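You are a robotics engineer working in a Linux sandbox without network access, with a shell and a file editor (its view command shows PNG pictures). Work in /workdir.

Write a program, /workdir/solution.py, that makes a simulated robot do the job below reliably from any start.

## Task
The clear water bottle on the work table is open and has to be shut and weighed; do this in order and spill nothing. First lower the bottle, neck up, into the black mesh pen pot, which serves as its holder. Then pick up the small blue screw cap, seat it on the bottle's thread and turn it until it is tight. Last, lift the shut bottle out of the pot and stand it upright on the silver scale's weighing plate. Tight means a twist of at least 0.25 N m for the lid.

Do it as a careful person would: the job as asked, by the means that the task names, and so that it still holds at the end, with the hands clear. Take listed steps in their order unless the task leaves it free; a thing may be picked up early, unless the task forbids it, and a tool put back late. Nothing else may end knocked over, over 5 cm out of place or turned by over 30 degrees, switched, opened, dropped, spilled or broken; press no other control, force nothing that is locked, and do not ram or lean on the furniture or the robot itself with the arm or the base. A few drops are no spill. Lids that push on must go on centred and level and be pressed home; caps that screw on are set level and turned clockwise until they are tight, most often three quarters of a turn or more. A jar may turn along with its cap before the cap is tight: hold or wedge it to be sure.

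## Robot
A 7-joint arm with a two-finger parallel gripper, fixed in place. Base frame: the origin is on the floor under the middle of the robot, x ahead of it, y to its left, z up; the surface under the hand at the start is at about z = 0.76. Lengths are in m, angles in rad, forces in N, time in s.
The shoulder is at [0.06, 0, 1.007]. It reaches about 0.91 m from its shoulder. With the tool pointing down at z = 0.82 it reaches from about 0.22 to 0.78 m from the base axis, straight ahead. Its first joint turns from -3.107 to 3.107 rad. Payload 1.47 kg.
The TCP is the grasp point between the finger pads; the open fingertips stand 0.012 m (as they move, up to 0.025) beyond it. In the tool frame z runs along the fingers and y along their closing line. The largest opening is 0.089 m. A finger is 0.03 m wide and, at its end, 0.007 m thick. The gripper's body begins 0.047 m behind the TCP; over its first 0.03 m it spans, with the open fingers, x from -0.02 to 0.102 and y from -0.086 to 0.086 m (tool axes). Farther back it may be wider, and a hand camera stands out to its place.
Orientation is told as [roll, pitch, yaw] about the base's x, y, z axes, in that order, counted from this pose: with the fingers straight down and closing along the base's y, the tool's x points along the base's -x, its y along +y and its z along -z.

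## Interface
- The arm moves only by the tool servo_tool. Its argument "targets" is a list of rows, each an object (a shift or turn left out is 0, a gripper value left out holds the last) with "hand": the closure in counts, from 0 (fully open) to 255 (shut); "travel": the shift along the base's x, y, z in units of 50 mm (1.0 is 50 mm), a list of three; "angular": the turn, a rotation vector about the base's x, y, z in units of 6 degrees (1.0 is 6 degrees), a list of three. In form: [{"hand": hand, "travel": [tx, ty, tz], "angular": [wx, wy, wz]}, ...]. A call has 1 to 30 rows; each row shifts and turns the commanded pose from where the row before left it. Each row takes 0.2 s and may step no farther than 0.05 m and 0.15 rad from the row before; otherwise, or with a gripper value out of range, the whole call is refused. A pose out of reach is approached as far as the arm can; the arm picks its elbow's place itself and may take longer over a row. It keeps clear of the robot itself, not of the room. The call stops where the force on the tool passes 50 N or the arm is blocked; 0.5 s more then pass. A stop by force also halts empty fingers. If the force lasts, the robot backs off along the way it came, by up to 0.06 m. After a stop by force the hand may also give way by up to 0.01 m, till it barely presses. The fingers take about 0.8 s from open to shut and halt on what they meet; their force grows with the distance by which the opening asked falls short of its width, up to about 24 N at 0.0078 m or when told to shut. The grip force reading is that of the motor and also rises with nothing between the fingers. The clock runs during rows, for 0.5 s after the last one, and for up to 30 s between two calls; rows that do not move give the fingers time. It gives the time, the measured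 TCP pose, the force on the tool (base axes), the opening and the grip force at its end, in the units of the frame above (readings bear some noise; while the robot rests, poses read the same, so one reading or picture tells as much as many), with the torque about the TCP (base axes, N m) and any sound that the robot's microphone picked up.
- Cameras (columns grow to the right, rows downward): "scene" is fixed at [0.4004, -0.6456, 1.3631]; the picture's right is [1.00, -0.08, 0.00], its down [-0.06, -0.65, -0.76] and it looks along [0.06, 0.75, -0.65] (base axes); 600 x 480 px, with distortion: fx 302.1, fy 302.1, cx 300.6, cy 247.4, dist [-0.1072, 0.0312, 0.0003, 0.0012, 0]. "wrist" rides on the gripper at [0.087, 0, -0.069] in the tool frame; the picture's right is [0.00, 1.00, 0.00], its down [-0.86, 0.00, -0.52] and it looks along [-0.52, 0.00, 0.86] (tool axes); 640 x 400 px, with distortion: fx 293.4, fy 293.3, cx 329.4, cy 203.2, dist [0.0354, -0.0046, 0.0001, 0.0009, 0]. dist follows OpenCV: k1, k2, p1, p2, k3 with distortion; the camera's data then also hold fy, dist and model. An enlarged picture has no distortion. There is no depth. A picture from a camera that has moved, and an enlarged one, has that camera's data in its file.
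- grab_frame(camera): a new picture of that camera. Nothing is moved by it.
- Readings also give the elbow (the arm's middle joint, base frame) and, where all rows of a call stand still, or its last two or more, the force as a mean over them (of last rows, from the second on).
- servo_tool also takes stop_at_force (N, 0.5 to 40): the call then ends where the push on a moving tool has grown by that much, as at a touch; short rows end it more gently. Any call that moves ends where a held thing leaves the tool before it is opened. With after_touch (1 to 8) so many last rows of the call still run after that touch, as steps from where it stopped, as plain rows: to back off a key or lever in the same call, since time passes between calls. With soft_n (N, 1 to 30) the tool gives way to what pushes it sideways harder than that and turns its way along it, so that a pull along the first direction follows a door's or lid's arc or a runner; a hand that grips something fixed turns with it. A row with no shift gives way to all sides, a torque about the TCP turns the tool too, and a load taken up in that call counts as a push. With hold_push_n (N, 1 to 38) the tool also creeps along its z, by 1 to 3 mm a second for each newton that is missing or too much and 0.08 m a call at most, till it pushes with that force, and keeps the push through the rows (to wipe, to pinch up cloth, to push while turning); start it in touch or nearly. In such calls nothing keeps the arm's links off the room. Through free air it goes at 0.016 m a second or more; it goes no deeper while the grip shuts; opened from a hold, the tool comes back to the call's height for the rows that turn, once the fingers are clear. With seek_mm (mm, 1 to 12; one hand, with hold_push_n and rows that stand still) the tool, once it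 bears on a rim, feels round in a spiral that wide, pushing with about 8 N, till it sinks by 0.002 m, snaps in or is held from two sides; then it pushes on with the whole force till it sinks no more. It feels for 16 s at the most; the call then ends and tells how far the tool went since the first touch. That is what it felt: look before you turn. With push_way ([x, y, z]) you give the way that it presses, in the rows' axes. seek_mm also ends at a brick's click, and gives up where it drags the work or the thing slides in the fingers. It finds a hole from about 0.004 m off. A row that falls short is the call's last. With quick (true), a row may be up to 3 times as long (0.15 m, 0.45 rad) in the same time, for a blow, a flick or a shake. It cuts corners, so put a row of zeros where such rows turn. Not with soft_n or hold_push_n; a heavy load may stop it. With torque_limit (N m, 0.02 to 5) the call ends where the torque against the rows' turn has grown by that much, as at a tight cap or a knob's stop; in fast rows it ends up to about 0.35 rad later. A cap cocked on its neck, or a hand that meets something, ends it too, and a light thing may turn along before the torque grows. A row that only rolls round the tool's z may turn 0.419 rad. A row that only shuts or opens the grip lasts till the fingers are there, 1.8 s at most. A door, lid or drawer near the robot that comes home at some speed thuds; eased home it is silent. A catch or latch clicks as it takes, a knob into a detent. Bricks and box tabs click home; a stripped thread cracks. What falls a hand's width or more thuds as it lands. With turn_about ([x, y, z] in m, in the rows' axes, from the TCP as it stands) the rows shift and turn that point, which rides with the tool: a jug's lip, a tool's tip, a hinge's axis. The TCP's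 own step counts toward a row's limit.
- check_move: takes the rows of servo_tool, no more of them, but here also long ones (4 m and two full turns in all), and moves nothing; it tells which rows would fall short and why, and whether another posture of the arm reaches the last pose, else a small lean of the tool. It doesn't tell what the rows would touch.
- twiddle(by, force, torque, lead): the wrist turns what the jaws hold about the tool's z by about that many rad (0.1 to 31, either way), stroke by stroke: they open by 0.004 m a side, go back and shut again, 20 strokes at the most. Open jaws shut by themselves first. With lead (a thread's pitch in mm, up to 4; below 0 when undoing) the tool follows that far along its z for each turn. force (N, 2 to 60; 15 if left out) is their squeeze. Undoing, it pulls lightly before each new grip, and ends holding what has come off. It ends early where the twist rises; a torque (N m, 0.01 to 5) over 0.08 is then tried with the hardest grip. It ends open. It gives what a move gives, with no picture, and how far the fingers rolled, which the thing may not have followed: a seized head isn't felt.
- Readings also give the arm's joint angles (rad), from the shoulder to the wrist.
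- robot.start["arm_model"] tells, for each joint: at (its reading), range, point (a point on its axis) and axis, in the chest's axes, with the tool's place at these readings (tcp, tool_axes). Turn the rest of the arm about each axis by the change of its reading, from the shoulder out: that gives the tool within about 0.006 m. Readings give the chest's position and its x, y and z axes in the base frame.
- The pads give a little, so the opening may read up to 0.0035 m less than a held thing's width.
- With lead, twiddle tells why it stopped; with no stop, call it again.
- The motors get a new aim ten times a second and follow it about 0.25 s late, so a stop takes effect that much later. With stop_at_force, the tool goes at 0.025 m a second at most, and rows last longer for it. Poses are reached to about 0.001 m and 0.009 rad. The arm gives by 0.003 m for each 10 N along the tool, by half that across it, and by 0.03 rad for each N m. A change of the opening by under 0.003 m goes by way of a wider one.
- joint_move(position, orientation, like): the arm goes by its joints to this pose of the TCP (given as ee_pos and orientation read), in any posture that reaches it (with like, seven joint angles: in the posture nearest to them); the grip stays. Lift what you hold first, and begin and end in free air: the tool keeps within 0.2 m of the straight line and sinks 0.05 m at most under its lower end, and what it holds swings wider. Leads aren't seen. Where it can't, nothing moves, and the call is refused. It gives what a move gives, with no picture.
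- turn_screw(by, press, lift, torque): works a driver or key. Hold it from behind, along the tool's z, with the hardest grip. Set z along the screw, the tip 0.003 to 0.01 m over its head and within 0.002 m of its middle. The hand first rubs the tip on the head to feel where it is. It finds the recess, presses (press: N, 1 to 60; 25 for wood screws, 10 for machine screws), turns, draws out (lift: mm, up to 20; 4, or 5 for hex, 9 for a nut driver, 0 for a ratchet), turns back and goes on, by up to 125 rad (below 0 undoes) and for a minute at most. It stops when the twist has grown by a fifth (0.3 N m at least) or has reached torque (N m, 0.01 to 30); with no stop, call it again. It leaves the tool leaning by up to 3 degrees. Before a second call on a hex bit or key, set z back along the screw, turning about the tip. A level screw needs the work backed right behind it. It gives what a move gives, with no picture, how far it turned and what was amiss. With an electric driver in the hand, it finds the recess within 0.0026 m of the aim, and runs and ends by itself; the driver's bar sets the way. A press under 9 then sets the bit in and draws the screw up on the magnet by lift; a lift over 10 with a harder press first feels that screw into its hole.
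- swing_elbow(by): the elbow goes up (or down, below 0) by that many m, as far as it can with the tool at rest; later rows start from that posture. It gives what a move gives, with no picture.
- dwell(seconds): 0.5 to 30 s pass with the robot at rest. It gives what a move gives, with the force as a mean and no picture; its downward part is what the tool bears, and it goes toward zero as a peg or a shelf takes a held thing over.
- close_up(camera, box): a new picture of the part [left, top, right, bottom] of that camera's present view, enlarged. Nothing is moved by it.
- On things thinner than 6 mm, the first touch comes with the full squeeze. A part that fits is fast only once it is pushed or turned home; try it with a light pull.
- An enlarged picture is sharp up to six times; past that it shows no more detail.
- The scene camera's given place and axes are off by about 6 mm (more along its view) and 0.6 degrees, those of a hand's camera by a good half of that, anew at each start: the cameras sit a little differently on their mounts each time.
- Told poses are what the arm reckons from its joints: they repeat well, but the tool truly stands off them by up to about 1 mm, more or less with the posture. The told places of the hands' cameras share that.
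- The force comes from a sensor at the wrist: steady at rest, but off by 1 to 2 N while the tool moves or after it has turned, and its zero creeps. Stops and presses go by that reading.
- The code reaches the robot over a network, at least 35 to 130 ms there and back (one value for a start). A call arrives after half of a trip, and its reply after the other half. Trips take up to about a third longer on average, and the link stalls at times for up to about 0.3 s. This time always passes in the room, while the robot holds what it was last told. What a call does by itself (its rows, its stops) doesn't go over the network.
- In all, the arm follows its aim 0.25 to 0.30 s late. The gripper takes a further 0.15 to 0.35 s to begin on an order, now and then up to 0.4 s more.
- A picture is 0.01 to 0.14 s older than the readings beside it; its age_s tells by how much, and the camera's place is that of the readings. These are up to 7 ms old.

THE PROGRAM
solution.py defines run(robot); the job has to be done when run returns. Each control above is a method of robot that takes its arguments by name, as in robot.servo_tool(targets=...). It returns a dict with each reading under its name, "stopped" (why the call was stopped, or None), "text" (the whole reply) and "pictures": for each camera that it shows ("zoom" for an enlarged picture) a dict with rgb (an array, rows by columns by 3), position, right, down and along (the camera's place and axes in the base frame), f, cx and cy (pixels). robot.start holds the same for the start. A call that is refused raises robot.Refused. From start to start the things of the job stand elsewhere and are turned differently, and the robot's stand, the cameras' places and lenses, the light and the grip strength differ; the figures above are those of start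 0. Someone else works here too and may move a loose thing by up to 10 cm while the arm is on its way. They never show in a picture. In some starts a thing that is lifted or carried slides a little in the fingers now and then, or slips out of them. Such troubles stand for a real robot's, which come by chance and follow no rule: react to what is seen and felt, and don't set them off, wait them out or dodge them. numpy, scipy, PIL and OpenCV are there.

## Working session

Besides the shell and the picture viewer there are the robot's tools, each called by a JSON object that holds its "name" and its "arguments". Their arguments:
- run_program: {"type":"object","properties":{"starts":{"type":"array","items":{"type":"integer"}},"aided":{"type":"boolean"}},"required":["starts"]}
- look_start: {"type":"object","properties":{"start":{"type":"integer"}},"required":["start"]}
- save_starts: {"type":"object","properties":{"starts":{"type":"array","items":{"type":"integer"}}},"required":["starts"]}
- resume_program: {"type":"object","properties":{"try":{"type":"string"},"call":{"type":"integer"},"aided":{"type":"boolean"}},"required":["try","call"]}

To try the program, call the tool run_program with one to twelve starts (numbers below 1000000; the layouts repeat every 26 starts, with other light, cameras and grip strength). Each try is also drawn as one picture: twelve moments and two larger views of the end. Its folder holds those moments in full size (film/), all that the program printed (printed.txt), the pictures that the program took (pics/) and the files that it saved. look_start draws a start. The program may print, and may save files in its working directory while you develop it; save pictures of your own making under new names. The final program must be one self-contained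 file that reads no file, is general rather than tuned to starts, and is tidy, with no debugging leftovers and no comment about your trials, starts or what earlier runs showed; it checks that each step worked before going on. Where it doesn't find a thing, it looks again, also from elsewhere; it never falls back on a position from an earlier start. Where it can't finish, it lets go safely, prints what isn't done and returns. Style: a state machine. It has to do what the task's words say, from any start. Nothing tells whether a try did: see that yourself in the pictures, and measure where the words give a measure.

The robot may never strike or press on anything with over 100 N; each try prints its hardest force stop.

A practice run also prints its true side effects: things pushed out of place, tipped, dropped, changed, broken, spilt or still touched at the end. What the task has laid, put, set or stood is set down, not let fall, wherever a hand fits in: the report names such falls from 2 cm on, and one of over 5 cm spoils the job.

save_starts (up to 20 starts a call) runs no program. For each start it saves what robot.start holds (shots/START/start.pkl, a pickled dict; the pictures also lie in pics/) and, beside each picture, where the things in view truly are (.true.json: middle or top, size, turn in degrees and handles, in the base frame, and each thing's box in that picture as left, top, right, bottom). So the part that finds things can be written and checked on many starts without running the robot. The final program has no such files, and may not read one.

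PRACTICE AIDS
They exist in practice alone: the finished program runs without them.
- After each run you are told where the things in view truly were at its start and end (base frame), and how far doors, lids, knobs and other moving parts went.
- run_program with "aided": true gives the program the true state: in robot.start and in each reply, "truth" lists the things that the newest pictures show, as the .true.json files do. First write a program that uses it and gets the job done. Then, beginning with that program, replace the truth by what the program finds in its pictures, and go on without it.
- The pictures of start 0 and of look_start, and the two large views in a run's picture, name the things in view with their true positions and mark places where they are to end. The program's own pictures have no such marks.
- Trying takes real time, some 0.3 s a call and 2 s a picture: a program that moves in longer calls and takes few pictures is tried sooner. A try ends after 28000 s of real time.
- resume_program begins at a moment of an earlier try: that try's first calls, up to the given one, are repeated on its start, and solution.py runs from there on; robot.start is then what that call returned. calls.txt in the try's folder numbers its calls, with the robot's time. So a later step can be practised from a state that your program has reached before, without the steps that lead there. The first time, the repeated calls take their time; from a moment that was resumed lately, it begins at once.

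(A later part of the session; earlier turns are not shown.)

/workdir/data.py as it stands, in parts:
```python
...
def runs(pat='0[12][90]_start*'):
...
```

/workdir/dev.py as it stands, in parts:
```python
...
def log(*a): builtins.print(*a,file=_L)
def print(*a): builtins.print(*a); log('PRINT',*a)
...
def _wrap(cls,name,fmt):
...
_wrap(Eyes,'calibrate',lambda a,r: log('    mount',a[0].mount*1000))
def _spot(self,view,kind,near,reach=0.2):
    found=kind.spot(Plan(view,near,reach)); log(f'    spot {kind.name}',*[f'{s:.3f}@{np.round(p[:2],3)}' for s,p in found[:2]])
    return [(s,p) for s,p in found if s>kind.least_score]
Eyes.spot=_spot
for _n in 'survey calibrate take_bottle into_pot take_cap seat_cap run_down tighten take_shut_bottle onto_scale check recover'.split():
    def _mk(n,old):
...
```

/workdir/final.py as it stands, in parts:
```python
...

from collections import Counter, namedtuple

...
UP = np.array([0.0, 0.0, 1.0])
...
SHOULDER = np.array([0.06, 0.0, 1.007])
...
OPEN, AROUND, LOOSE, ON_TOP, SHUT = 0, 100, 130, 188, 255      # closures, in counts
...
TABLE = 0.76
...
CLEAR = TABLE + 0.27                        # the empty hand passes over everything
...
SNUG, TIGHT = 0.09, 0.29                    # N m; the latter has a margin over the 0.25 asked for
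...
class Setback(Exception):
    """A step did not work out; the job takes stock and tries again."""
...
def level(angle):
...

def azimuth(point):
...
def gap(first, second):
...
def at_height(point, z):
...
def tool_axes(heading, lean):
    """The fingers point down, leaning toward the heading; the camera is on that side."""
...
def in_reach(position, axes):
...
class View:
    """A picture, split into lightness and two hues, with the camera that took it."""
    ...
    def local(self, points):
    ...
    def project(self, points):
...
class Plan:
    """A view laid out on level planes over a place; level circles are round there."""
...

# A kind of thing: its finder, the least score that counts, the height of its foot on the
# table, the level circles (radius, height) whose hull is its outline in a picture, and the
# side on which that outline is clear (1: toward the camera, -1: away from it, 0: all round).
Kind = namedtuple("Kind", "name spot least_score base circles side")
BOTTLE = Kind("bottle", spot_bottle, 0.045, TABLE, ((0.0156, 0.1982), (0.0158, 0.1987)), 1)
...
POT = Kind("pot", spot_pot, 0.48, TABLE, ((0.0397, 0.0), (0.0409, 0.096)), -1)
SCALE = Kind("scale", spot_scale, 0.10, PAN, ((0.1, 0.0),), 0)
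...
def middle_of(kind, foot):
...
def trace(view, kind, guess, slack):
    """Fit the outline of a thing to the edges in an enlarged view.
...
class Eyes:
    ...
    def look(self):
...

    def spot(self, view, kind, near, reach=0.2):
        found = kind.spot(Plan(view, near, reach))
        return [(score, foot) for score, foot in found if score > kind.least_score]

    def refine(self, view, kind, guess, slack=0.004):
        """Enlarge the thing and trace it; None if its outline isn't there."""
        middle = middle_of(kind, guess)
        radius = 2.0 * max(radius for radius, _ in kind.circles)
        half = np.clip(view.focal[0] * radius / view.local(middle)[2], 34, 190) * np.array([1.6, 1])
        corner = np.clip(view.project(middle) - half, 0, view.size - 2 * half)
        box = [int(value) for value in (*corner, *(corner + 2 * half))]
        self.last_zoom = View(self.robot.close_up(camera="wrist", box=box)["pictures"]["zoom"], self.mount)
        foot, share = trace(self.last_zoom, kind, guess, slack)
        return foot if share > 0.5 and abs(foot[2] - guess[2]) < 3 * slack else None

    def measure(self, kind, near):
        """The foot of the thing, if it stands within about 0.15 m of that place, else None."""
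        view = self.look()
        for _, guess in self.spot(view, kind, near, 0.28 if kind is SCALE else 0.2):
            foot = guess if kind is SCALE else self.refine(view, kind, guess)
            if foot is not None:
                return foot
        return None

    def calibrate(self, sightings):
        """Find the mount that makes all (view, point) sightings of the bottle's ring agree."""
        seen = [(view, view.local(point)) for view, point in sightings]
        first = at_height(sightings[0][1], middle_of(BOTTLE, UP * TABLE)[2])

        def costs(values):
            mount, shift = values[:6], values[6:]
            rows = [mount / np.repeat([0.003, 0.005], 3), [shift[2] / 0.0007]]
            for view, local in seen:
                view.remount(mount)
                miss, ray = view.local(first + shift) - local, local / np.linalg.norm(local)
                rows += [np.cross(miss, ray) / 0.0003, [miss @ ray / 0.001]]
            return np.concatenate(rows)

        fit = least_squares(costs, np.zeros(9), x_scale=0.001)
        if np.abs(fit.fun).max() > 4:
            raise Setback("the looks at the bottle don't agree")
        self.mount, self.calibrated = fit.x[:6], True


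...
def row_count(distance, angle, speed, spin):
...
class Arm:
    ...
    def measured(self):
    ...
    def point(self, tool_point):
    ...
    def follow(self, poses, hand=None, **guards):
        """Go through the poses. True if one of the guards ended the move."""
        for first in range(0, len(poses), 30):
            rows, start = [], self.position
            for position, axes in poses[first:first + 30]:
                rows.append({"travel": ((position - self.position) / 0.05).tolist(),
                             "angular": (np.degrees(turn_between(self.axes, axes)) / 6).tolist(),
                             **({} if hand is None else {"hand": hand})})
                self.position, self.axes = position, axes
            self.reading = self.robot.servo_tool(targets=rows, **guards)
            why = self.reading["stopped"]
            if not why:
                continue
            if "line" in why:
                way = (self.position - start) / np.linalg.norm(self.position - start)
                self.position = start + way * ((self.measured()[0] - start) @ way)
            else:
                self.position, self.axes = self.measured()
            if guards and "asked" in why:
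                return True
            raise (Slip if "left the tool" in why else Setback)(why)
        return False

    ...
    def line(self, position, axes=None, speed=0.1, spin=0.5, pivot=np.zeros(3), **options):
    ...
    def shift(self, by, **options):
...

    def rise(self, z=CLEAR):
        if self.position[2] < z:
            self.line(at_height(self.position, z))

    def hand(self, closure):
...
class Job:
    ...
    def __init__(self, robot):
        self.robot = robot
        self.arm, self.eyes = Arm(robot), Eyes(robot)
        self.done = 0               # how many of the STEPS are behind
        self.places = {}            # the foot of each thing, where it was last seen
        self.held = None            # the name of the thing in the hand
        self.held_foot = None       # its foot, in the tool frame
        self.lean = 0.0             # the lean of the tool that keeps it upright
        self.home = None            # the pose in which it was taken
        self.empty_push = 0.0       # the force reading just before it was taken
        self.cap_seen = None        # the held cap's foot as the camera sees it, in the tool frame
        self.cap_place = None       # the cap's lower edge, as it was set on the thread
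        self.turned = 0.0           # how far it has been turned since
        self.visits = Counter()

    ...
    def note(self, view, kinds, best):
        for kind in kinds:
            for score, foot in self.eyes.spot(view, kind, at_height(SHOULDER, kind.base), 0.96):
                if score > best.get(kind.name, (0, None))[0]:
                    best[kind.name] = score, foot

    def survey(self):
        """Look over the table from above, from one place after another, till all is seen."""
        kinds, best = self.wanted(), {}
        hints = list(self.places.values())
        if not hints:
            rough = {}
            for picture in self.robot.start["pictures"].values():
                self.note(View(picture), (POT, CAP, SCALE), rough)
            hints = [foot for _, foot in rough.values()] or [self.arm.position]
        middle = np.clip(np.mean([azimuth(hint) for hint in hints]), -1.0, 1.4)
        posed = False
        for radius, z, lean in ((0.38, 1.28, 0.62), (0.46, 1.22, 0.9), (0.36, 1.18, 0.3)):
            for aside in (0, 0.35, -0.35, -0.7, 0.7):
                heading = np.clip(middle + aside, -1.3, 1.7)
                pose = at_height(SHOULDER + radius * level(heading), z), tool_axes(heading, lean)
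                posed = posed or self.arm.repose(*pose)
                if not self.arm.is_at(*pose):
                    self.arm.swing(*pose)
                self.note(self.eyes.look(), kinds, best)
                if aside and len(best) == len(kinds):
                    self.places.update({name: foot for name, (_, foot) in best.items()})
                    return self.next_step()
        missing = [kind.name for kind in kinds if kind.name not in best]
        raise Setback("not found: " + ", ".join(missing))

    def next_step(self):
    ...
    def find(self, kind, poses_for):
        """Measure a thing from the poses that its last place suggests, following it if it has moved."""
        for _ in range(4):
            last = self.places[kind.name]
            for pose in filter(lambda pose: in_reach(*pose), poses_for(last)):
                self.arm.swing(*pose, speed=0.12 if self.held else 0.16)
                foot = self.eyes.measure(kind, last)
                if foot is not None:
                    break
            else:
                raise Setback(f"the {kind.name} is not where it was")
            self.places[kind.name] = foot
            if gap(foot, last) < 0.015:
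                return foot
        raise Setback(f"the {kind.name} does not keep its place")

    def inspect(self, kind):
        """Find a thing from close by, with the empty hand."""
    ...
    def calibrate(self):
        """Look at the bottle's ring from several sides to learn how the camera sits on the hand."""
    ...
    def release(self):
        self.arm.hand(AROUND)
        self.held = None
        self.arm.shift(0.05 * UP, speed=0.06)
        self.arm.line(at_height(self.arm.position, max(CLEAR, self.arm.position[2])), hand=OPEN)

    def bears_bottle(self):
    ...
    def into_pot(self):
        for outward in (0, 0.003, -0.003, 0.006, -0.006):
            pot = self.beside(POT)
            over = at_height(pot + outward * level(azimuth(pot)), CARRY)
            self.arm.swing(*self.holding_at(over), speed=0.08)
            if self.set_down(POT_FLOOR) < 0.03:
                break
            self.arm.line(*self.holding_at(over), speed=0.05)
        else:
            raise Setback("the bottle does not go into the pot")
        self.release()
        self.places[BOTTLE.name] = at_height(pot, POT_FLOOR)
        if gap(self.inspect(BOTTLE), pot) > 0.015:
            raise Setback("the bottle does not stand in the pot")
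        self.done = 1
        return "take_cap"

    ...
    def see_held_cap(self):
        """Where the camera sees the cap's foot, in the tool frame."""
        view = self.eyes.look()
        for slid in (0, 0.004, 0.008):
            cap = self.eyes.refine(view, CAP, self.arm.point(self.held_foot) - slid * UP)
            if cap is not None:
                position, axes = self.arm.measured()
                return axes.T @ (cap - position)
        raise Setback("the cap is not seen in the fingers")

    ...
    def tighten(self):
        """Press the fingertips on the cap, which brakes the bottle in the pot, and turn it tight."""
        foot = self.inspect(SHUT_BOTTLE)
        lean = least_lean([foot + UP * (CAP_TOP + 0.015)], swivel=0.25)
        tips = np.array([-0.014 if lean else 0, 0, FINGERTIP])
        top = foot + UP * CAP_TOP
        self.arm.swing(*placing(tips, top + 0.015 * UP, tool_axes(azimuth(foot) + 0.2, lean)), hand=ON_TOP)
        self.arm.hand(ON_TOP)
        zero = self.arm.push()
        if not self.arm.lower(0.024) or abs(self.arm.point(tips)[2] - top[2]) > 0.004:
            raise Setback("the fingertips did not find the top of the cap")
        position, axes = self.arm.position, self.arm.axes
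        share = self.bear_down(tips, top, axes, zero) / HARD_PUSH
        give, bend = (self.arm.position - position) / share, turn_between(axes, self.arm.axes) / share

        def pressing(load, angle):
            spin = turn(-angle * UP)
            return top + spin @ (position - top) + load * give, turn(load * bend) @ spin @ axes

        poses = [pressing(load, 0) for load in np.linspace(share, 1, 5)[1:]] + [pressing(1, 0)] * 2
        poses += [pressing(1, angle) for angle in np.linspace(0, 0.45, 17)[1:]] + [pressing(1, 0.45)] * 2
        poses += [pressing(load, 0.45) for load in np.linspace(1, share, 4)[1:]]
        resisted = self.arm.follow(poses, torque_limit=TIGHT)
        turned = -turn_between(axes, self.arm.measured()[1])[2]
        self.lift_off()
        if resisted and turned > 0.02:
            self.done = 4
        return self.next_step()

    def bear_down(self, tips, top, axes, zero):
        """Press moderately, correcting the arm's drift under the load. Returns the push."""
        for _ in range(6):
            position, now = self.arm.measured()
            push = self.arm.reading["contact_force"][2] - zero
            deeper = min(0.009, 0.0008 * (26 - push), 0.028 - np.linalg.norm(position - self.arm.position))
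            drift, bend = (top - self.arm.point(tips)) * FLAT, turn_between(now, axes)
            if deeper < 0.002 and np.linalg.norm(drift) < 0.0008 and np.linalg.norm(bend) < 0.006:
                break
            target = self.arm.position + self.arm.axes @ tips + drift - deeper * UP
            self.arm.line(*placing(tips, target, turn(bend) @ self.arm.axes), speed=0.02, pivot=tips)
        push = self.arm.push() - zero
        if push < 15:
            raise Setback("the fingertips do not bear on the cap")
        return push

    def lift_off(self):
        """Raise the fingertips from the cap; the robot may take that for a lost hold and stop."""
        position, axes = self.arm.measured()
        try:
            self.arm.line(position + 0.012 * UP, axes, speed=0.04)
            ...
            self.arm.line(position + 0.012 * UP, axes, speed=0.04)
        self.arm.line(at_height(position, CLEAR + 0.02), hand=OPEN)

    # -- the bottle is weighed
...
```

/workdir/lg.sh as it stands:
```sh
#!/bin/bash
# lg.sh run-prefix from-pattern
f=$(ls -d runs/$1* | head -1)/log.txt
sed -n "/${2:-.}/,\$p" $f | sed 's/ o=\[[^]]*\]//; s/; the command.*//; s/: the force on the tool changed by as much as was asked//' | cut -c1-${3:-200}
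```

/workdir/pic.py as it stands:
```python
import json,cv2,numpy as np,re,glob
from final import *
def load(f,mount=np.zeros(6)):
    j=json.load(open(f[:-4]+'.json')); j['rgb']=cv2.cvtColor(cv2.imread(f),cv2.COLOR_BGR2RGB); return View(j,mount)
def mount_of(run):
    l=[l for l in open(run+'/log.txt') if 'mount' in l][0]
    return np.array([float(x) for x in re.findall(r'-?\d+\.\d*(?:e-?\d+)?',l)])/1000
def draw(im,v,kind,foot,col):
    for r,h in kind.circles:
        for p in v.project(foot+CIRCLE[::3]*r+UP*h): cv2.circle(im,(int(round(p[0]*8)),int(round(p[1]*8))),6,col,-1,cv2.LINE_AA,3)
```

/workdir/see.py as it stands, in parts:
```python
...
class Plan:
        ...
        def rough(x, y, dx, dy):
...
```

View /workdir/v/a2.png

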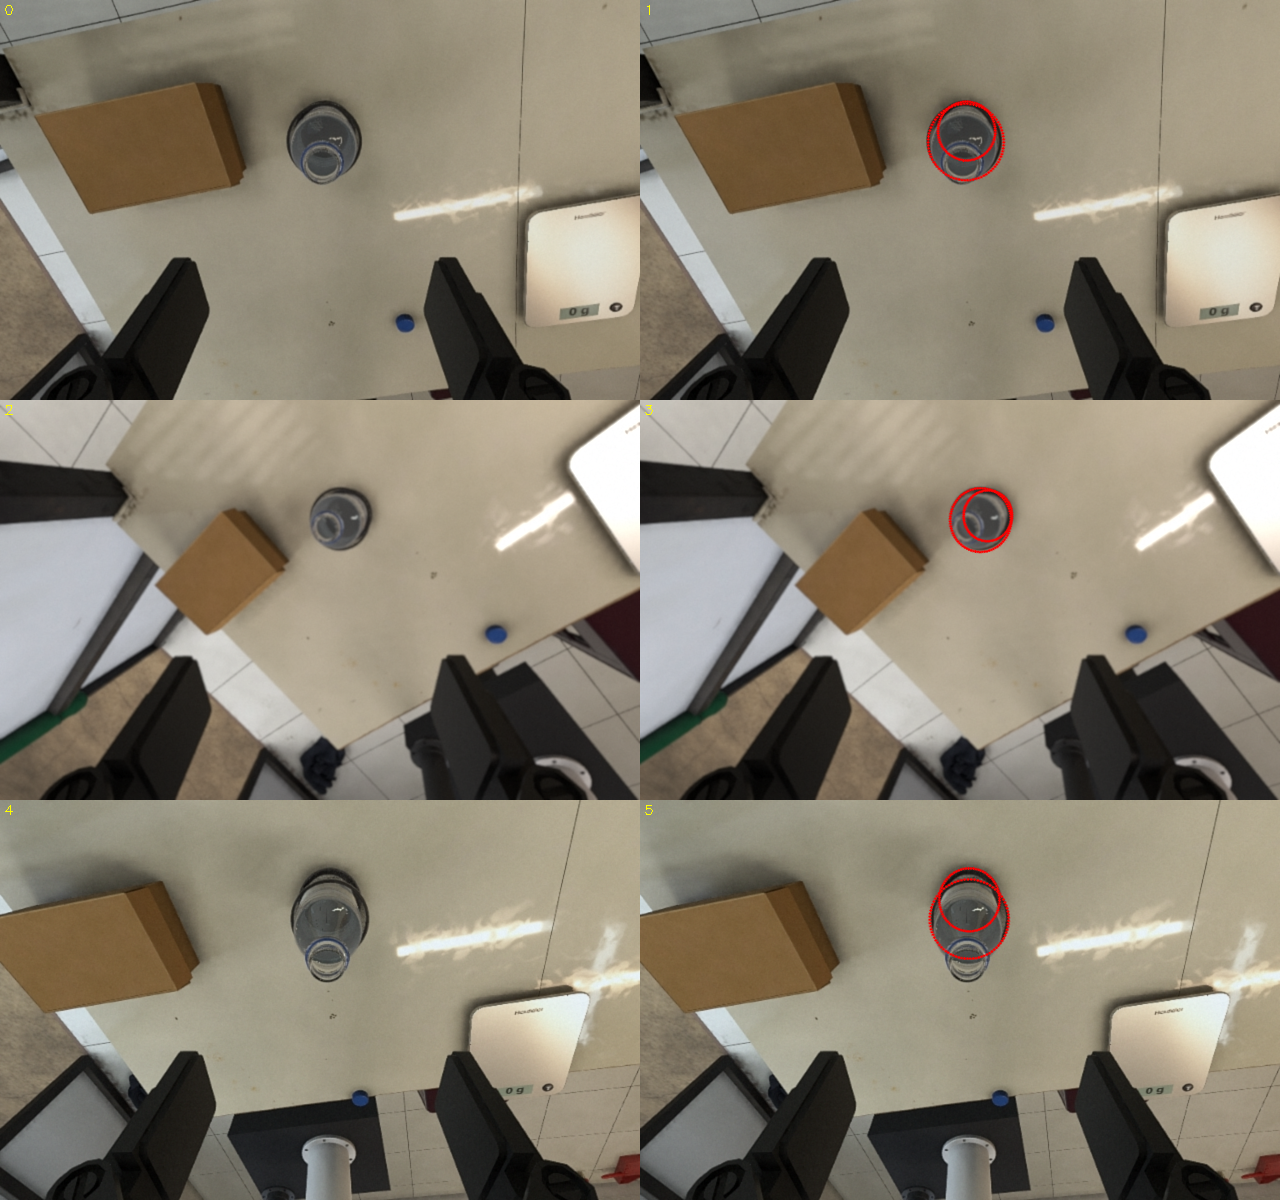

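```bash
cd /workdir && grep -n "spot bottle\|trace bottle\|STATE" runs/026_start85/log.txt | sed -n 1,32p | cut -c1-140; python - <<'E'
from data import *
from pic import *
out=[]
for n,(d,T) in runs().items():
    for e in d:
        if e['tag']=='ring':
            t=at_height(T['bottle'],TABLE)
            out.append(max([s for s,p in POT.spot(Plan(View(e['pic']),t,.07)) if gap(p,t)<.015],default=0))
print(np.round(sorted(out)[-10:],2))
E
```

```text
2:STATE survey
10:    spot bottle 0.050@[0.076 0.55 ] 0.038@[0.33 0.36]
15:    spot bottle 0.048@[0.072 0.55 ] 0.027@[0.248 0.234]
19:STATE calibrate
21:    spot bottle 0.067@[0.074 0.552] 0.028@[0.274 0.486]
22:    trace bottle guess [0.074 0.552 0.76 ] -> [0.0748 0.5491 0.7589] share 1.00
24:    spot bottle 0.050@[0.075 0.553] 0.015@[0.217 0.527]
25:    trace bottle guess [0.0748 0.5531 0.7589] -> [0.0745 0.5494 0.7581] share 1.00
27:    spot bottle 0.085@[0.077 0.545] 0.025@[0.073 0.475]
28:    trace bottle guess [0.0768 0.5451 0.7589] -> [0.0776 0.5453 0.759 ] share 0.94
30:    spot bottle 0.073@[0.081 0.553] 0.032@[0.155 0.451]
31:    trace bottle guess [0.0808 0.5531 0.7589] -> [0.0782 0.5527 0.7585] share 1.00
33:    spot bottle 0.077@[0.075 0.551] 0.024@[0.259 0.493]
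34:    trace bottle guess [0.0748 0.5511 0.7589] -> [0.0749 0.5492 0.7585] share 1.00
36:STATE take_bottle
38:    spot bottle 0.066@[0.079 0.551] 0.022@[0.273 0.483]
39:    trace bottle guess [0.0788 0.5511 0.7589] -> [0.0786 0.5488 0.76  ] share 1.00
41:    spot bottle 0.061@[0.079 0.551] 0.032@[-0.085  0.457]
42:    trace bottle guess [0.0786 0.5508 0.76  ] -> [0.0787 0.5492 0.7605] share 1.00
54:STATE into_pot
69:    spot bottle 0.033@[0.087 0.675] 0.019@[0.127 0.489]
71:    spot bottle 0.049@[0.087 0.667] 0.015@[0.101 0.693]
72:    trace bottle guess [0.0865 0.6675 0.764 ] -> [0.085  0.6679 0.7635] share 1.00
73:STATE take_cap
91:STATE seat_cap
94:    spot bottle 0.061@[0.083 0.668] 0.024@[0.165 0.624]
96:    trace bottle guess [0.083  0.6679 0.7635] -> [0.0852 0.6676 0.764 ] share 1.00
114:STATE run_down
129:STATE tighten
139:STATE recover
145:STATE tighten
167:STATE tighten
[0.11 0.14 0.15 0.15 0.16 0.16 0.17 0.18 0.18 0.19]
```

```bash
cd /workdir && python - <<'E'
s=open('final.py').read()
def rep(a,b):
    global s
    assert s.count(a)==1,(s.count(a),a)
    s=s.replace(a,b)
a=s.index('    def spot(self, view, kind, near'); b=s.index('    def calibrate(self, sightings)')
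s=s[:a]+'''    def spot(self, view, kind, near, reach=0.2):
        """The likeliest places of a thing, each with its score as a share of a sure one."""
        return [(score / kind.sure_score, foot) for score, foot in kind.spot(Plan(view, near, reach))]

    def refine(self, view, kind, guess, slack):
        """Enlarge the thing and trace it; None if its outline isn't there."""
        middle = middle_of(kind, guess)
        radius = 2.0 * max(radius for radius, _ in kind.circles)
        half = np.clip(view.focal[0] * radius / view.local(middle)[2], 34, 190) * np.array([1.6, 1])
        corner = np.clip(view.project(middle) - half, 0, view.size - 2 * half)
        box = [int(value) for value in (*corner, *(corner + 2 * half))]
        self.last_zoom = View(self.robot.close_up(camera="wrist", box=box)["pictures"]["zoom"], self.mount)
        foot, share = trace(self.last_zoom, kind, guess, slack)
        return foot if share > 0.6 and abs(foot[2] - guess[2]) < 0.012 else None

    def measure(self, kind, near):
        """The foot of the thing, if it stands within about 0.15 m of that place, else None."""
        view = self.look()
        if kind is SCALE:
            return next((foot for score, foot in self.spot(view, kind, near, 0.28) if score > 1), None)
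        for score, guess in self.spot(view, kind, near):
            foot = self.refine(view, kind, guess, 0.0007 if self.calibrated else 0.004) if score > 0.5 else None
            if foot is not None:
                return foot
        return None

'''+s[b:]
s=s.replace('least_score','sure_score').replace("the least score that counts","the score that is sure")
rep('''            if not why:
                continue
''','''            if not why:
                if "out of reach" in self.reading["text"]:
                    self.position, self.axes = self.measured()
                    raise Setback("a pose is out of reach")
                continue
''')
rep('''    def rise(self, z=CLEAR):
        if self.position[2] < z:
            self.line(at_height(self.position, z))
''','''    def rise(self, z=CLEAR, **options):
        """Go up to that height at least, drawing in as far as the arm's reach demands."""
        position = at_height(self.position, max(z, self.position[2]))
        while not in_reach(position, self.axes) and gap(position, SHOULDER) > 0.4:
            position = position - 0.005 * level(azimuth(position))
        if options or self.position[2] < z:
            self.line(position, **options)
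''')
rep('''        self.arm.shift(0.05 * UP, speed=0.06)
        self.arm.line(at_height(self.arm.position, max(CLEAR, self.arm.position[2])), hand=OPEN)
''','''        self.arm.rise(self.arm.position[2] + 0.04, speed=0.06)
        self.arm.rise(hand=OPEN)
''')
rep('''        self.arm.line(at_height(position, CLEAR + 0.02), hand=OPEN)
''','''        self.arm.rise(hand=OPEN)
''')
rep('''            self.places[kind.name] = foot
            if gap(foot, last) < 0.015:
''','''            foot = self.places[kind.name] = at_height(foot, last[2])
            if gap(foot, last) < 0.015:
''')
rep('''                if score > best.get(kind.name, (0, None))[0]:
                    best[kind.name] = score, foot
''','''                ruled_out = score < 1 and any(gap(foot, place) < 0.03 for place in self.not_at[kind.name])
                if score > best.get(kind.name, (0.6, None))[0] and not ruled_out:
                    best[kind.name] = score, foot
''')
rep('''            hints = [foot for _, foot in rough.values()] or [self.arm.position]
''','''            hints = [foot for score, foot in rough.values() if score > 1] or [self.arm.position]
''')
rep('''                if aside and len(best) == len(kinds):
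''','''                sure = all(score > 1 for score, _ in best.values())
                if len(best) == len(kinds) and (aside == 0.7 or aside and sure):
''')
rep('''            else:
                raise Setback(f"the {kind.name} is not where it was")
''','''            else:
                self.not_at[kind.name].append(last)
                raise Setback(f"the {kind.name} is not where it was")
''')
rep('''        self.held = None            # the name''','''        self.not_at = defaultdict(list)     # where each was looked for in vain
        self.held = None            # the name''')
rep("import Counter, namedtuple","import Counter, defaultdict, namedtuple")
rep('''        if gap(self.inspect(BOTTLE), pot) > 0.015:
            raise Setback("the bottle does not stand in the pot")
''','''        foot = self.inspect(BOTTLE)
        if any(score > 1 and gap(seen, foot) > 0.03 for score, seen in self.eyes.spot(self.eyes.look(), POT, pot)):
            raise Setback("the bottle does not stand in the pot")
''')
rep("self.arm.point(self.held_foot) - slid * UP)","self.arm.point(self.held_foot) - slid * UP, 0.004)")
a=s.index('        poses = [pressing(load, 0) for load'); b=s.index('    def bear_down(')
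s=s[:a]+'''        def wind(first, last, **guards):
            loads, start = np.linspace(share, 1, 5), first + 0.004     # the first row tells the way of the turn
            angles = np.linspace(start, last, row_count(0, last - first, 1, 0.14) + 1)
            return self.arm.follow([pressing(load, start) for load in loads]
                                   + [pressing(1, angle) for angle in (start, *angles, last, last)]
                                   + [pressing(load, last) for load in loads[-2::-1]], **guards)

        wind(0, 0.36)
        if wind(0.36, 0.56, torque_limit=TIGHT):
            self.done = 4
        self.lift_off()
        return self.next_step()

'''+s[b:]
rep("tool_axes(azimuth(foot) + 0.2, lean)), hand=ON_TOP)","tool_axes(azimuth(foot) + 0.25, lean)), hand=ON_TOP)")
rep("swivel=0.25)","swivel=0.3)")
open('final.py','w').write(s)
d=open('dev.py').read()
a=d.index('def _spot'); b=d.index('for _n in')
d=d[:a]+'''_wrap(Eyes,'spot',lambda a,r: log(f'    spot {a[2].name}',*[f'{s:.2f}@{np.round(p[:2],3)}' for s,p in r[:2]]))
_wrap(Job,'see_held_cap',lambda a,r: log('    held cap seen',r*1000,'believed',a[0].held_foot*1000))
'''+d[b:]
open('dev.py','w').write(d)
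E
cat final.py dev.py > solution.py; python -c "import solution"; rm -f log.txt
```

```text
(no output)
```

{"name": "run_program", "arguments": {"starts": [78,82,85], "aided": true}}

```text
start 78: the program ran to its end; ended at 189 s after 127 calls; force stops 0; side effects: none; picture: runs/028_start78/film.png
truly, at the start (base frame, m): water bottle middle [0.528, 0.033, 0.866], turned -120.0 degrees; pen pot middle [0.628, -0.111, 0.809], turned -57.0 degrees; kitchen scale pan top [0.343, -0.38, 0.778], turned -90.0 degrees
truly, at the end (base frame, m): water bottle middle [0.336, -0.377, 0.884], turned 168.0 degrees; pen pot middle [0.632, -0.11, 0.809], turned -63.0 degrees; kitchen scale pan top [0.343, -0.38, 0.778], turned -90.0 degrees; lid middle [0.336, -0.377, 0.988], turned 39.0 degrees; kitchen scale middle [0.325, -0.38, 0.769], turned -90.0 degrees; kitchen scale tare button middle [0.239, -0.435, 0.779], slid to -0.0 (shut 0.0, open 0.002)
truly, parts that move: kraft box right lid flap turns from 90 (shut) to 0 (open) degrees: 77 at the start, 77 to 77 on the way, 77 at the end; kraft box lid turns from 90 (shut) to 0 (open) degrees: 90.6 at the start, 90.6 to 90.6 on the way, 90.6 at the end; kraft box lid lip turns from 90 (shut) to 0 (open) degrees: 79 at the start, 79 to 79 on the way, 79 at the end; kraft box right side wall turns from 90 (shut) to 0 (open) degrees: 90 at the start, 90 to 90 on the way, 90 at the end; kraft box front wall turns from 90 (shut) to 0 (open) degrees: 90.5 at the start, 90.5 to 90.5 on the way, 90.5 at the end; kraft box left lid flap turns from 90 (shut) to 0 (open) degrees: 77 at the start, 77 to 77 on the way, 77 at the end; kraft box right lip tab turns from 90 (shut) to 0 (open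) degrees: 90 at the start, 90 to 90 on the way, 90 at the end; kraft box right front flap turns from 90 (shut) to 0 (open) degrees: 90 at the start, 90 to 90 on the way, 90 at the end
Done: the bottle is shut tight and stands on the scale.

start 82: the program ran to its end; ended at 248 s after 176 calls; force stops 0; side effects: none; picture: runs/028_start82/film.png
truly, at the start (base frame, m): water bottle middle [0.6, -0.003, 0.866], turned 159.0 degrees; pen pot middle [0.732, -0.139, 0.809], turned 145.0 degrees; kitchen scale pan top [0.468, -0.49, 0.778], turned -90.0 degrees; lid middle [0.38, -0.21, 0.766], turned -90.0 degrees
truly, at the end (base frame, m): water bottle middle [0.47, -0.492, 0.884], turned 99.0 degrees; pen pot middle [0.733, -0.138, 0.809], turned 142.0 degrees; kitchen scale pan top [0.468, -0.49, 0.778], turned -90.0 degrees; lid middle [0.47, -0.492, 0.988], turned 5.0 degrees; kitchen scale middle [0.45, -0.49, 0.769], turned -90.0 degrees; kitchen scale tare button middle [0.364, -0.545, 0.779], slid to -0.0 (shut 0.0, open 0.002); top blank left front flap middle [0.505, -0.638, 0.783], turned to -0.0 degrees (shut 90.0, open 0.0); second blank left front flap middle [0.506, -0.638, 0.782], turned to -0.0 degrees (shut 90.0, open 0.0); third blank left front flap middle [0.507, -0.637, 0.781], turned to -0.0 degrees (shut 90.0, open 0.0); fourth blank left front flap middle [0.506, -0.637, 0.781], turned to -0.0 degrees (shut 90.0, open 0.0); fifth blank left front flap middle [0.506, -0.637, 0.78], turned to -0.0 degrees (shut 90.0, open 0.0); sixth blank left front flap middle [0.506, -0.636, 0.779], turned to -0.0 degrees (shut 90.0, open 0.0); seventh blank left front flap middle [0.507, -0.635, 0.778], turned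 to -0.0 degrees (shut 90.0, open 0.0); eighth blank left front flap middle [0.508, -0.635, 0.777], turned to -0.0 degrees (shut 90.0, open 0.0); eleventh blank left front flap middle [0.507, -0.63, 0.775], turned to -0.0 degrees (shut 90.0, open 0.0); ninth blank left front flap middle [0.507, -0.635, 0.777], turned to -0.0 degrees (shut 90.0, open 0.0)
truly, parts that move: kraft box lid lip turns from 90 (shut) to 0 (open) degrees: 79 at the start, 79 to 79 on the way, 79 at the end; kraft box lid turns from 90 (shut) to 0 (open) degrees: 90.6 at the start, 90.6 to 90.6 on the way, 90.6 at the end; kraft box right lid flap turns from 90 (shut) to 0 (open) degrees: 77 at the start, 77 to 77 on the way, 77 at the end; kraft box front wall turns from 90 (shut) to 0 (open) degrees: 90.5 at the start, 90.5 to 90.5 on the way, 90.5 at the end; kraft box right side wall turns from 90 (shut) to 0 (open) degrees: 90 at the start, 90 to 90 on the way, 90 at the end; kraft box left lid flap turns from 90 (shut) to 0 (open) degrees: 77 at the start, 77 to 77 on the way, 77 at the end; kraft box right back flap turns from 90 (shut) to 0 (open) degrees: 94 at the start, 94 to 94 on the way, 94 at the end; kraft box back wall turns from 90 (shut) to 0 (open) degrees: 90.1 at the start, 90.1 to 90.1 on the way, 90.1 at the end
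take_bottle: stopped in row 8: the held thing left the tool; the commanded pose is now the measured one
seat_cap: stopped in row 12: the held thing left the tool; the commanded pose is now the measured one
Done: the bottle is shut tight and stands on the scale.

start 85: the program ran to its end; ended at 190 s after 129 calls; force stops 0; side effects: none; picture: runs/028_start85/film.png
truly, at the start (base frame, m): water bottle middle [0.078, 0.548, 0.866], turned 118.0 degrees; pen pot middle [0.084, 0.667, 0.809], turned 69.0 degrees; kitchen scale pan top [0.43, 0.44, 0.778], turned 0.0 degrees; lid middle [0.15, 0.352, 0.766], turned 0.0 degrees
truly, at the end (base frame, m): water bottle middle [0.436, 0.444, 0.884], turned 61.0 degrees; pen pot middle [0.084, 0.668, 0.809], turned 68.0 degrees; lid middle [0.436, 0.444, 0.988], turned 125.0 degrees; kitchen scale middle [0.43, 0.422, 0.769], turned 0.0 degrees; kitchen scale tare button middle [0.485, 0.336, 0.779], slid to -0.0 (shut 0.0, open 0.002)
truly, parts that move: kraft box right lip tab turns from 90 (shut) to 0 (open) degrees: 90 at the start, 90 to 90 on the way, 90 at the end; kraft box right lid flap turns from 90 (shut) to 0 (open) degrees: 77 at the start, 77 to 77 on the way, 77 at the end; kraft box lid lip turns from 90 (shut) to 0 (open) degrees: 79 at the start, 79 to 79 on the way, 79 at the end; kraft box right side wall turns from 90 (shut) to 0 (open) degrees: 90 at the start, 90 to 90 on the way, 90 at the end; kraft box lid turns from 90 (shut) to 0 (open) degrees: 90.6 at the start, 90.6 to 90.6 on the way, 90.6 at the end; kraft box front wall turns from 90 (shut) to 0 (open) degrees: 90.5 at the start, 90.5 to 90.5 on the way, 90.5 at the end; kraft box right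 back flap turns from 90 (shut) to 0 (open) degrees: 94 at the start, 94 to 94 on the way, 94 at the end; kraft box back wall turns from 90 (shut) to 0 (open) degrees: 90.1 at the start, 90.1 to 90.1 on the way, 90.1 at the end
Done: the bottle is shut tight and stands on the scale.
```

```bash
cd /workdir; ./lg.sh 028_start82 'STATE take_bottle' 175 | grep -v "^    trace" | sed 's/ T=\[[^]]*\]//' | head -150
```

```text
STATE take_bottle
  20 servo n2  t=29 p=[0.5987 0.0033 1.0884] F=[-0.7  0.2 -0.6] w=0.0888 g=0.0
    spot bottle 1.68@[ 0.602 -0.002] 0.45@[ 0.626 -0.008]
  23 servo n4  t=30 p=[ 0.5953 -0.003   1.0343] F=[-0.9  0.  -0.2] w=0.0888 g=0.1
    spot bottle 1.58@[ 0.603 -0.002] 0.75@[ 0.707 -0.096]
  26 servo n2  t=31 p=[ 0.5961 -0.002   1.0087] F=[-0.7  0.2  0.3] w=0.0541 g=0.1
  27 servo n4 {'stop_at_force': 4.0} t=34 p=[ 0.5965 -0.002   0.9735] F=[ 0.  -0.2  0. ] w=0.0541 g=0.0
  28 dwell n0  t=34 p=[ 0.5965 -0.0021  0.9738] F=[-0.1 -0.1  0. ] w=0.0541 g=0.2
  29 servo n1  t=36 p=[ 0.5965 -0.0022  0.9739] F=[-0.1 -0.5  0.3] w=0.0256 g=27.5
      TRUE bottle [0.6, -0.003, 0.867] y159.0 t0
  30 servo n3  t=37 p=[ 0.596  -0.0019  0.9882] F=[-0.1 -0.1 -4.6] w=0.0256 g=27.7
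      TRUE bottle [0.6, -0.003, 0.881] y159.0 t0
  31 dwell n0  t=38 p=[ 0.5961 -0.0019  0.988 ] F=[-0.3 -0.2 -4.8] w=0.0256 g=28.0
  32 servo n10  t=40 p=[ 0.5963 -0.0027  1.0563] F=[-0.2  0.   0.7] w=0.0 g=21.4 stopped in row 8: the held thing left the tool
      TRUE bottle [0.601, -0.003, 0.866] y165.0 t0
PRINT take_bottle: stopped in row 8: the held thing left the tool
STATE recover
  33 servo n1  t=42 p=[ 0.596  -0.0027  1.0545] F=[-0.1 -0.2  0.1] w=0.0536 g=0.1
  34 servo n4  t=43 p=[ 0.5959 -0.0027  1.0954] F=[ 0.  -0.3 -0.4] w=0.0536 g=0.0
  35 servo n2  t=45 p=[ 0.596  -0.0028  1.0944] F=[ 0.1 -0.5 -0.2] w=0.0883 g=0.0
STATE survey
  36 joint n0  t=47 p=[ 0.4102 -0.1496  1.2799] F=[-0.2  0.   0. ] w=0.0883 g=0.0
    spot bottle 1.76@[ 0.6   -0.004] 0.64@[ 0.39  -0.184]
    spot pot 1.28@[ 0.73  -0.138] 0.77@[0.878 0.274]
    spot cap 1.51@[ 0.382 -0.21 ] 0.11@[0.762 0.31 ]
    spot scale 1.53@[ 0.47  -0.491] 0.37@[0.774 0.059]
  38 servo n5  t=51 p=[ 0.4399 -0.0211  1.2797] F=[ 0.  -0.1 -0.2] w=0.0883 g=0.1
    spot bottle 1.36@[ 0.6   -0.002] 0.69@[ 0.408 -0.168]
    spot pot 1.24@[ 0.732 -0.138] 0.75@[0.876 0.272]
    spot cap 1.22@[ 0.382 -0.208] 0.09@[0.772 0.314]
    spot scale 1.58@[ 0.47  -0.486] 0.69@[ 0.086 -0.09 ]
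STATE take_bottle
  40 servo n8  t=55 p=[ 0.5998 -0.0038  1.0887] F=[-0.5 -0.2 -0.2] w=0.0883 g=0.1
    spot bottle 1.76@[ 0.604 -0.002] 0.48@[ 0.628 -0.01 ]
  43 servo n4  t=57 p=[ 0.5957 -0.0022  1.0336] F=[0.  0.1 0. ] w=0.0883 g=0.2
    spot bottle 1.55@[ 0.604 -0.002] 0.76@[ 0.704 -0.098]
  46 servo n2  t=58 p=[ 0.5964 -0.0012  1.0083] F=[0.  0.  0.1] w=0.0536 g=0.0
  47 servo n4 {'stop_at_force': 4.0} t=60 p=[ 0.5965 -0.0016  0.974 ] F=[-0.4 -0.4  0. ] w=0.0536 g=0.2
  48 dwell n0  t=61 p=[ 0.5965 -0.0016  0.9741] F=[-0.3 -0.2 -0.1] w=0.0536 g=0.1
  49 servo n1  t=63 p=[ 0.5965 -0.0015  0.9741] F=[-0.1  0.2  0.2] w=0.0253 g=28.1
      TRUE bottle [0.601, -0.003, 0.867] y165.0 t0
  50 servo n3  t=64 p=[ 0.5966 -0.0019  0.9891] F=[ 0.3 -0.1 -4.3] w=0.0253 g=27.5
      TRUE bottle [0.601, -0.003, 0.882] y165.0 t0
  51 dwell n0  t=65 p=[ 0.5967 -0.0018  0.9887] F=[ 0.   0.1 -4.3] w=0.0253 g=27.6
      TRUE bottle [0.601, -0.003, 0.881] y165.0 t0
  52 servo n10  t=68 p=[ 0.5965 -0.0012  1.0977] F=[ 0.1  0.3 -4.5] w=0.0253 g=27.9
      TRUE bottle [0.601, -0.002, 0.99] y165.0 t0
STATE into_pot
  53 servo n6  t=70 p=[ 0.7395 -0.0195  1.0966] F=[ 0.3  0.2 -4.3] w=0.0248 g=27.9
      TRUE bottle [0.744, -0.021, 0.99] y164.0 t0
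      TRUE bottle [0.744, -0.021, 0.989] y164.0 t0
    spot pot 1.37@[ 0.734 -0.136] 0.80@[ 0.556 -0.088]
  56 servo n8  t=72 p=[ 0.7285 -0.1381  1.0965] F=[ 0.1  0.1 -4.3] w=0.0248 g=27.3
      TRUE bottle [0.733, -0.14, 0.99] y154.0 t0
  57 servo n13 {'stop_at_force': 3.0} t=78 p=[ 0.7288 -0.1378  0.9774] F=[ 0.4 -0.3 -1.7] w=0.0248 g=27.9 stopped in row 13
      TRUE bottle [0.733, -0.14, 0.871] y154.0 t0
  58 servo n1  t=79 p=[ 0.7289 -0.1378  0.9774] F=[-0.1 -0.2  0.2] w=0.0536 g=0.1
      TRUE bottle [0.733, -0.14, 0.87] y154.0 t0
  59 servo n4  t=80 p=[ 0.7281 -0.137   1.0178] F=[ 0.  -0.2  0. ] w=0.0536 g=0.1
  60 servo n2  t=82 p=[ 0.7285 -0.1375  1.0299] F=[-0.2  0.   0. ] w=0.0888 g=0.1
  61 servo n2  t=83 p=[ 0.7066 -0.1328  1.0891] F=[ 0.  -0.1  0.1] w=0.0888 g=0.1
    spot bottle 1.44@[ 0.735 -0.14 ] 0.39@[ 0.757 -0.12 ]
    spot pot 0.72@[ 0.733 -0.138] 0.47@[ 0.745 -0.012]
STATE take_cap
  65 servo n12  t=86 p=[ 0.382  -0.2104  1.0297] F=[ 0.  -0.1  0.3] w=0.0888 g=0.1
    spot cap 1.70@[ 0.382 -0.21 ] 0.01@[ 0.182 -0.012]
  68 servo n2  t=88 p=[ 0.38   -0.2087  1.0299] F=[-0.2 -0.3  0.2] w=0.0536 g=0.1
  69 servo n7  t=90 p=[ 0.3797 -0.2089  0.8392] F=[ 0.1 -0.2  0.1] w=0.0536 g=0.1
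    spot cap 1.75@[ 0.381 -0.209] 0.01@[ 0.247 -0.195]
  72 servo n2  t=91 p=[ 0.379  -0.2085  0.8092] F=[0.  0.2 0. ] w=0.0536 g=0.0
  73 servo n3 {'stop_at_force': 4.0} t=92 p=[ 0.3793 -0.2087  0.7889] F=[-0.3  0.  -0.4] w=0.0536 g=0.0
  74 dwell n0  t=93 p=[ 0.3791 -0.2087  0.789 ] F=[-0.3 -0.1  0. ] w=0.0536 g=0.0
  75 servo n1  t=95 p=[ 0.3791 -0.2087  0.789 ] F=[-0.4 -0.2  0. ] w=0.0312 g=27.6
      TRUE lid [0.38, -0.21, 0.767] y-90.0 t0
    held cap seen [-3.1331 -0.824  29.9487] believed [-3.1198 -0.3422 28.9002]
  78 servo n4  t=97 p=[ 0.3794 -0.2087  0.8197] F=[ 0.2 -0.3 -0.3] w=0.0312 g=27.6
      TRUE lid [0.38, -0.21, 0.797] y-90.0 t0
  79 servo n12  t=100 p=[ 0.3792 -0.2081  1.0498] F=[ 0.4 -0.2 -0.3] w=0.0312 g=28.0
      TRUE lid [0.38, -0.209, 1.027] y-90.0 t0
STATE seat_cap
  80 servo n15  t=103 p=[ 0.6078 -0.1969  1.0304] F=[ 0.   0.3 -2.1] w=0.0 g=23.3 heard: thud stopped in row 12: the held thing left the tool
      TRUE lid [0.575, -0.206, 0.766] y-106.0 t0
PRINT seat_cap: stopped in row 12: the held thing left the tool
STATE recover
  81 servo n1  t=104 p=[ 0.6074 -0.1983  1.0321] F=[-0.1 -0.2  0.1] w=0.0541 g=0.2
  82 servo n4  t=106 p=[ 0.608  -0.1988  1.0725] F=[-0.1  0.1 -0.4] w=0.0541 g=0.3
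  83 servo n2  t=107 p=[ 0.608  -0.1988  1.0725] F=[-0.2  0.  -0.3] w=0.0888 g=0.1
  84 servo n2  t=108 p=[ 0.6076 -0.1985  1.0821] F=[-0.3  0.2 -0.3] w=0.0888 g=0.0
STATE survey
  85 joint n0  t=110 p=[ 0.4001 -0.1699  1.2801] F=[0.1 0.  0.4] w=0.0888 g=0.1
    spot cap 1.61@[ 0.574 -0.204] 0.17@[ 0.856 -0.116]
  87 servo n5  t=112 p=[ 0.4373 -0.0431  1.2798] F=[ 0.  -0.7  0. ] w=0.0888 g=0.1
    spot cap 1.63@[ 0.576 -0.204] 0.17@[ 0.838 -0.168]
STATE take_cap
  89 servo n11  t=115 p=[ 0.5758 -0.2044  1.0304] F=[ 0.   0.  -0.1] w=0.0888 g=0.1
    spot cap 1.69@[ 0.578 -0.204] 0.03@[ 0.744 -0.06 ]
  92 servo n2  t=117 p=[ 0.574  -0.2045  1.03  ] F=[-0.1  0.  -0.1] w=0.0541 g=0.0
  93 servo n7  t=119 p=[ 0.574  -0.2043  0.8384] F=[-0.1  0.2 -0.2] w=0.0541 g=0.1
    spot cap 1.74@[ 0.578 -0.205] 0.00@[ 0.714 -0.109]
  96 servo n2  t=120 p=[ 0.5751 -0.2045  0.8094] F=[ 0.1  0.  -0.2] w=0.0541 g=0.1
  97 servo n3 {'stop_at_force': 4.0} t=122 p=[ 0.575  -0.2046  0.7887] F=[ 0.2  0.2 -0.1] w=0.0541 g=0.0
  98 dwell n0  t=122 p=[ 0.5751 -0.2047  0.7892] F=[0.2 0.2 0. ] w=0.0541 g=0.0
  99 servo n1  t=124 p=[ 0.5751 -0.2047  0.7891] F=[ 0.3  0.2 -0.1] w=0.0312 g=27.6
      TRUE lid [0.575, -0.206, 0.767] y-106.0 t0
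    held cap seen [-4.3566 -0.5462 29.9798] believed [-3.7667 -0.0648 28.9844]
  102 servo n4  t=125 p=[ 0.5749 -0.2047  0.8193] F=[0.1 0.1 0. ] w=0.0312 g=27.4
      TRUE lid [0.575, -0.206, 0.797] y-106.0 t0
  103 servo n12  t=128 p=[ 0.5748 -0.2043  1.0491] F=[-0.2 -0.1 -0.2] w=0.0312 g=28.2
      TRUE lid [0.574, -0.205, 1.027] y-106.0 t0
STATE seat_cap
  104 servo n10  t=131 p=[ 0.6989 -0.1685  1.0256] F=[ 0.  -0.3  0.3] w=0.0312 g=27.9
      TRUE lid [0.698, -0.17, 1.003] y-42.0 t1
    spot bottle 1.76@[ 0.737 -0.137] 0.64@[ 0.677 -0.193]
    held cap seen [-4.7498  0.5944 29.3385] believed [-3.7667 -0.0648 28.9844]
  109 servo n26  t=137 p=[ 0.7325 -0.1391  1.0014] F=[0.4 0.2 0.1] w=0.0312 g=27.8
      TRUE bottle [0.733, -0.14, 0.871] y154.0 t0 ; lid [0.732, -0.14, 0.979] y-41.0 t1
  110 servo n2 {'stop_at_force': 3.0} t=138 p=[ 0.7329 -0.1387  0.9995] F=[-0.2  0.   0.3] w=0.0312 g=27.9 stopped in row 2
      TRUE lid [0.732, -0.14, 0.977] y-41.0 t0
  111 servo n3  t=139 p=[ 0.7325 -0.1386  0.9994] F=[-0.7  0.2  8.6] w=0.0312 g=27.4
      TRUE lid [0.732, -0.14, 0.977] y-41.0 t1
  112 servo n2  t=141 p=[ 0.7325 -0.1387  0.9993] F=[-0.4  0.3 14. ] w=0.0312 g=28.4
      TRUE bottle [0.733, -0.14, 0.87] y155.0 t0
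  113 servo n23  t=146 p=[ 0.735  -0.1395  0.9979] F=[-1.5 -1.1 13. ] w=0.0312 g=28.2
      TRUE bottle [0.734, -0.14, 0.87] y154.0 t0 ; en pot [0.732, -0.139, 0.809] y144.0 t0 ; lid [0.734, -0.14, 0.976] y-144.0 t0
  114 servo n6  t=148 p=[ 0.735  -0.1383  1.0047] F=[ 0.3 -0.1 -4.3] w=0.0312 g=27.9
      TRUE bottle [0.734, -0.139, 0.877] y154.0 t0 ; lid [0.734, -0.139, 0.983] y-144.0 t1
  115 dwell n0  t=149 p=[ 0.735  -0.1382  1.0053] F=[ 0.3 -0.2 -4.4] w=0.0312 g=28.2
      TRUE bottle [0.734, -0.139, 0.878] y154.0 t0 ; lid [0.734, -0.139, 0.983] y-144.0 t0
  116 servo n2 {'stop_at_force': 3.0} t=150 p=[ 0.7348 -0.1376  0.998 ] F=[-0.8  0.1  0.3] w=0.0312 g=27.9 stopped in row 2
      TRUE bottle [0.734, -0.138, 0.871] y154.0 t0 ; lid [0.734, -0.138, 0.976] y-144.0 t0
  117 servo n1  t=152 p=[ 0.7348 -0.1376  0.998 ] F=[-0.3  0.   0.1] w=0.0432 g=0.2
      TRUE bottle [0.733, -0.138, 0.87] y154.0 t0 ; lid [0.733, -0.138, 0.976] y-144.0 t0
STATE run_down
  118 servo n18  t=156 p=[ 0.7329 -0.1388  0.9994] F=[-0.5 -0.1  0.2] w=0.0432 g=0.0
  119 servo n1  t=158 p=[ 0.7325 -0.1391  0.9998] F=[-0.9  0.5  0.4] w=0.0317 g=28.1
      TRUE bottle [0.734, -0.138, 0.871] y154.0 t0 ; lid [0.734, -0.139, 0.976] y-144.0 t0
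  120 servo n3  t=159 p=[ 0.7323 -0.139   0.9994] F=[-2.1  0.4  8.9] w=0.0317 g=27.8
      TRUE bottle [0.734, -0.138, 0.87] y154.0 t0
  121 servo n2  t=160 p=[ 0.7323 -0.1388  0.9994] F=[-2.1  0.3 14.2] w=0.0317 g=28.2
      TRUE lid [0.734, -0.138, 0.976] y-144.0 t0
  122 servo n23 {'torque_limit': 0.09} t=166 p=[ 0.7341 -0.1379  0.9982] F=[-0.6  1.3 12.8] w=0.0312 g=28.2
      TRUE bottle [0.735, -0.14, 0.871] y150.0 t1 ; en pot [0.733, -0.139, 0.809] y144.0 t0 ; lid [0.735, -0.141, 0.975] y114.0 t1
  123 servo n4  t=168 p=[ 0.734  -0.1379  0.9985] F=[ 0.  -0.1 -0.3] w=0.0312 g=28.1
      TRUE bottle [0.734, -0.139, 0.871] y150.0 t1 ; lid [0.735, -0.141, 0.975] y113.0 t1
  124 servo n1  t=171 p=[ 0.734  -0.1381  0.9993] F=[ 0.   0.1 -0.3] w=0.0432 g=0.0
      TRUE bottle [0.734, -0.138, 0.87] y150.0 t0 ; lid [0.734, -0.138, 0.975] y113.0 t0
  125 servo n18  t=175 p=[ 0.7321 -0.139   0.9988] F=[-0.1  0.6 -0.1] w=0.0432 g=0.1
  126 servo n1  t=176 p=[ 0.732  -0.1391  0.9987] F=[-0.3  0.8  0. ] w=0.0317 g=27.7
  127 servo n3  t=178 p=[ 0.732  -0.139   0.9986] F=[-1.1  0.9  8.7] w=0.0317 g=28.5
  128 servo n2  t=179 p=[ 0.7325 -0.139   0.9986] F=[-2.   1.2 13.1] w=0.0317 g=28.0
```

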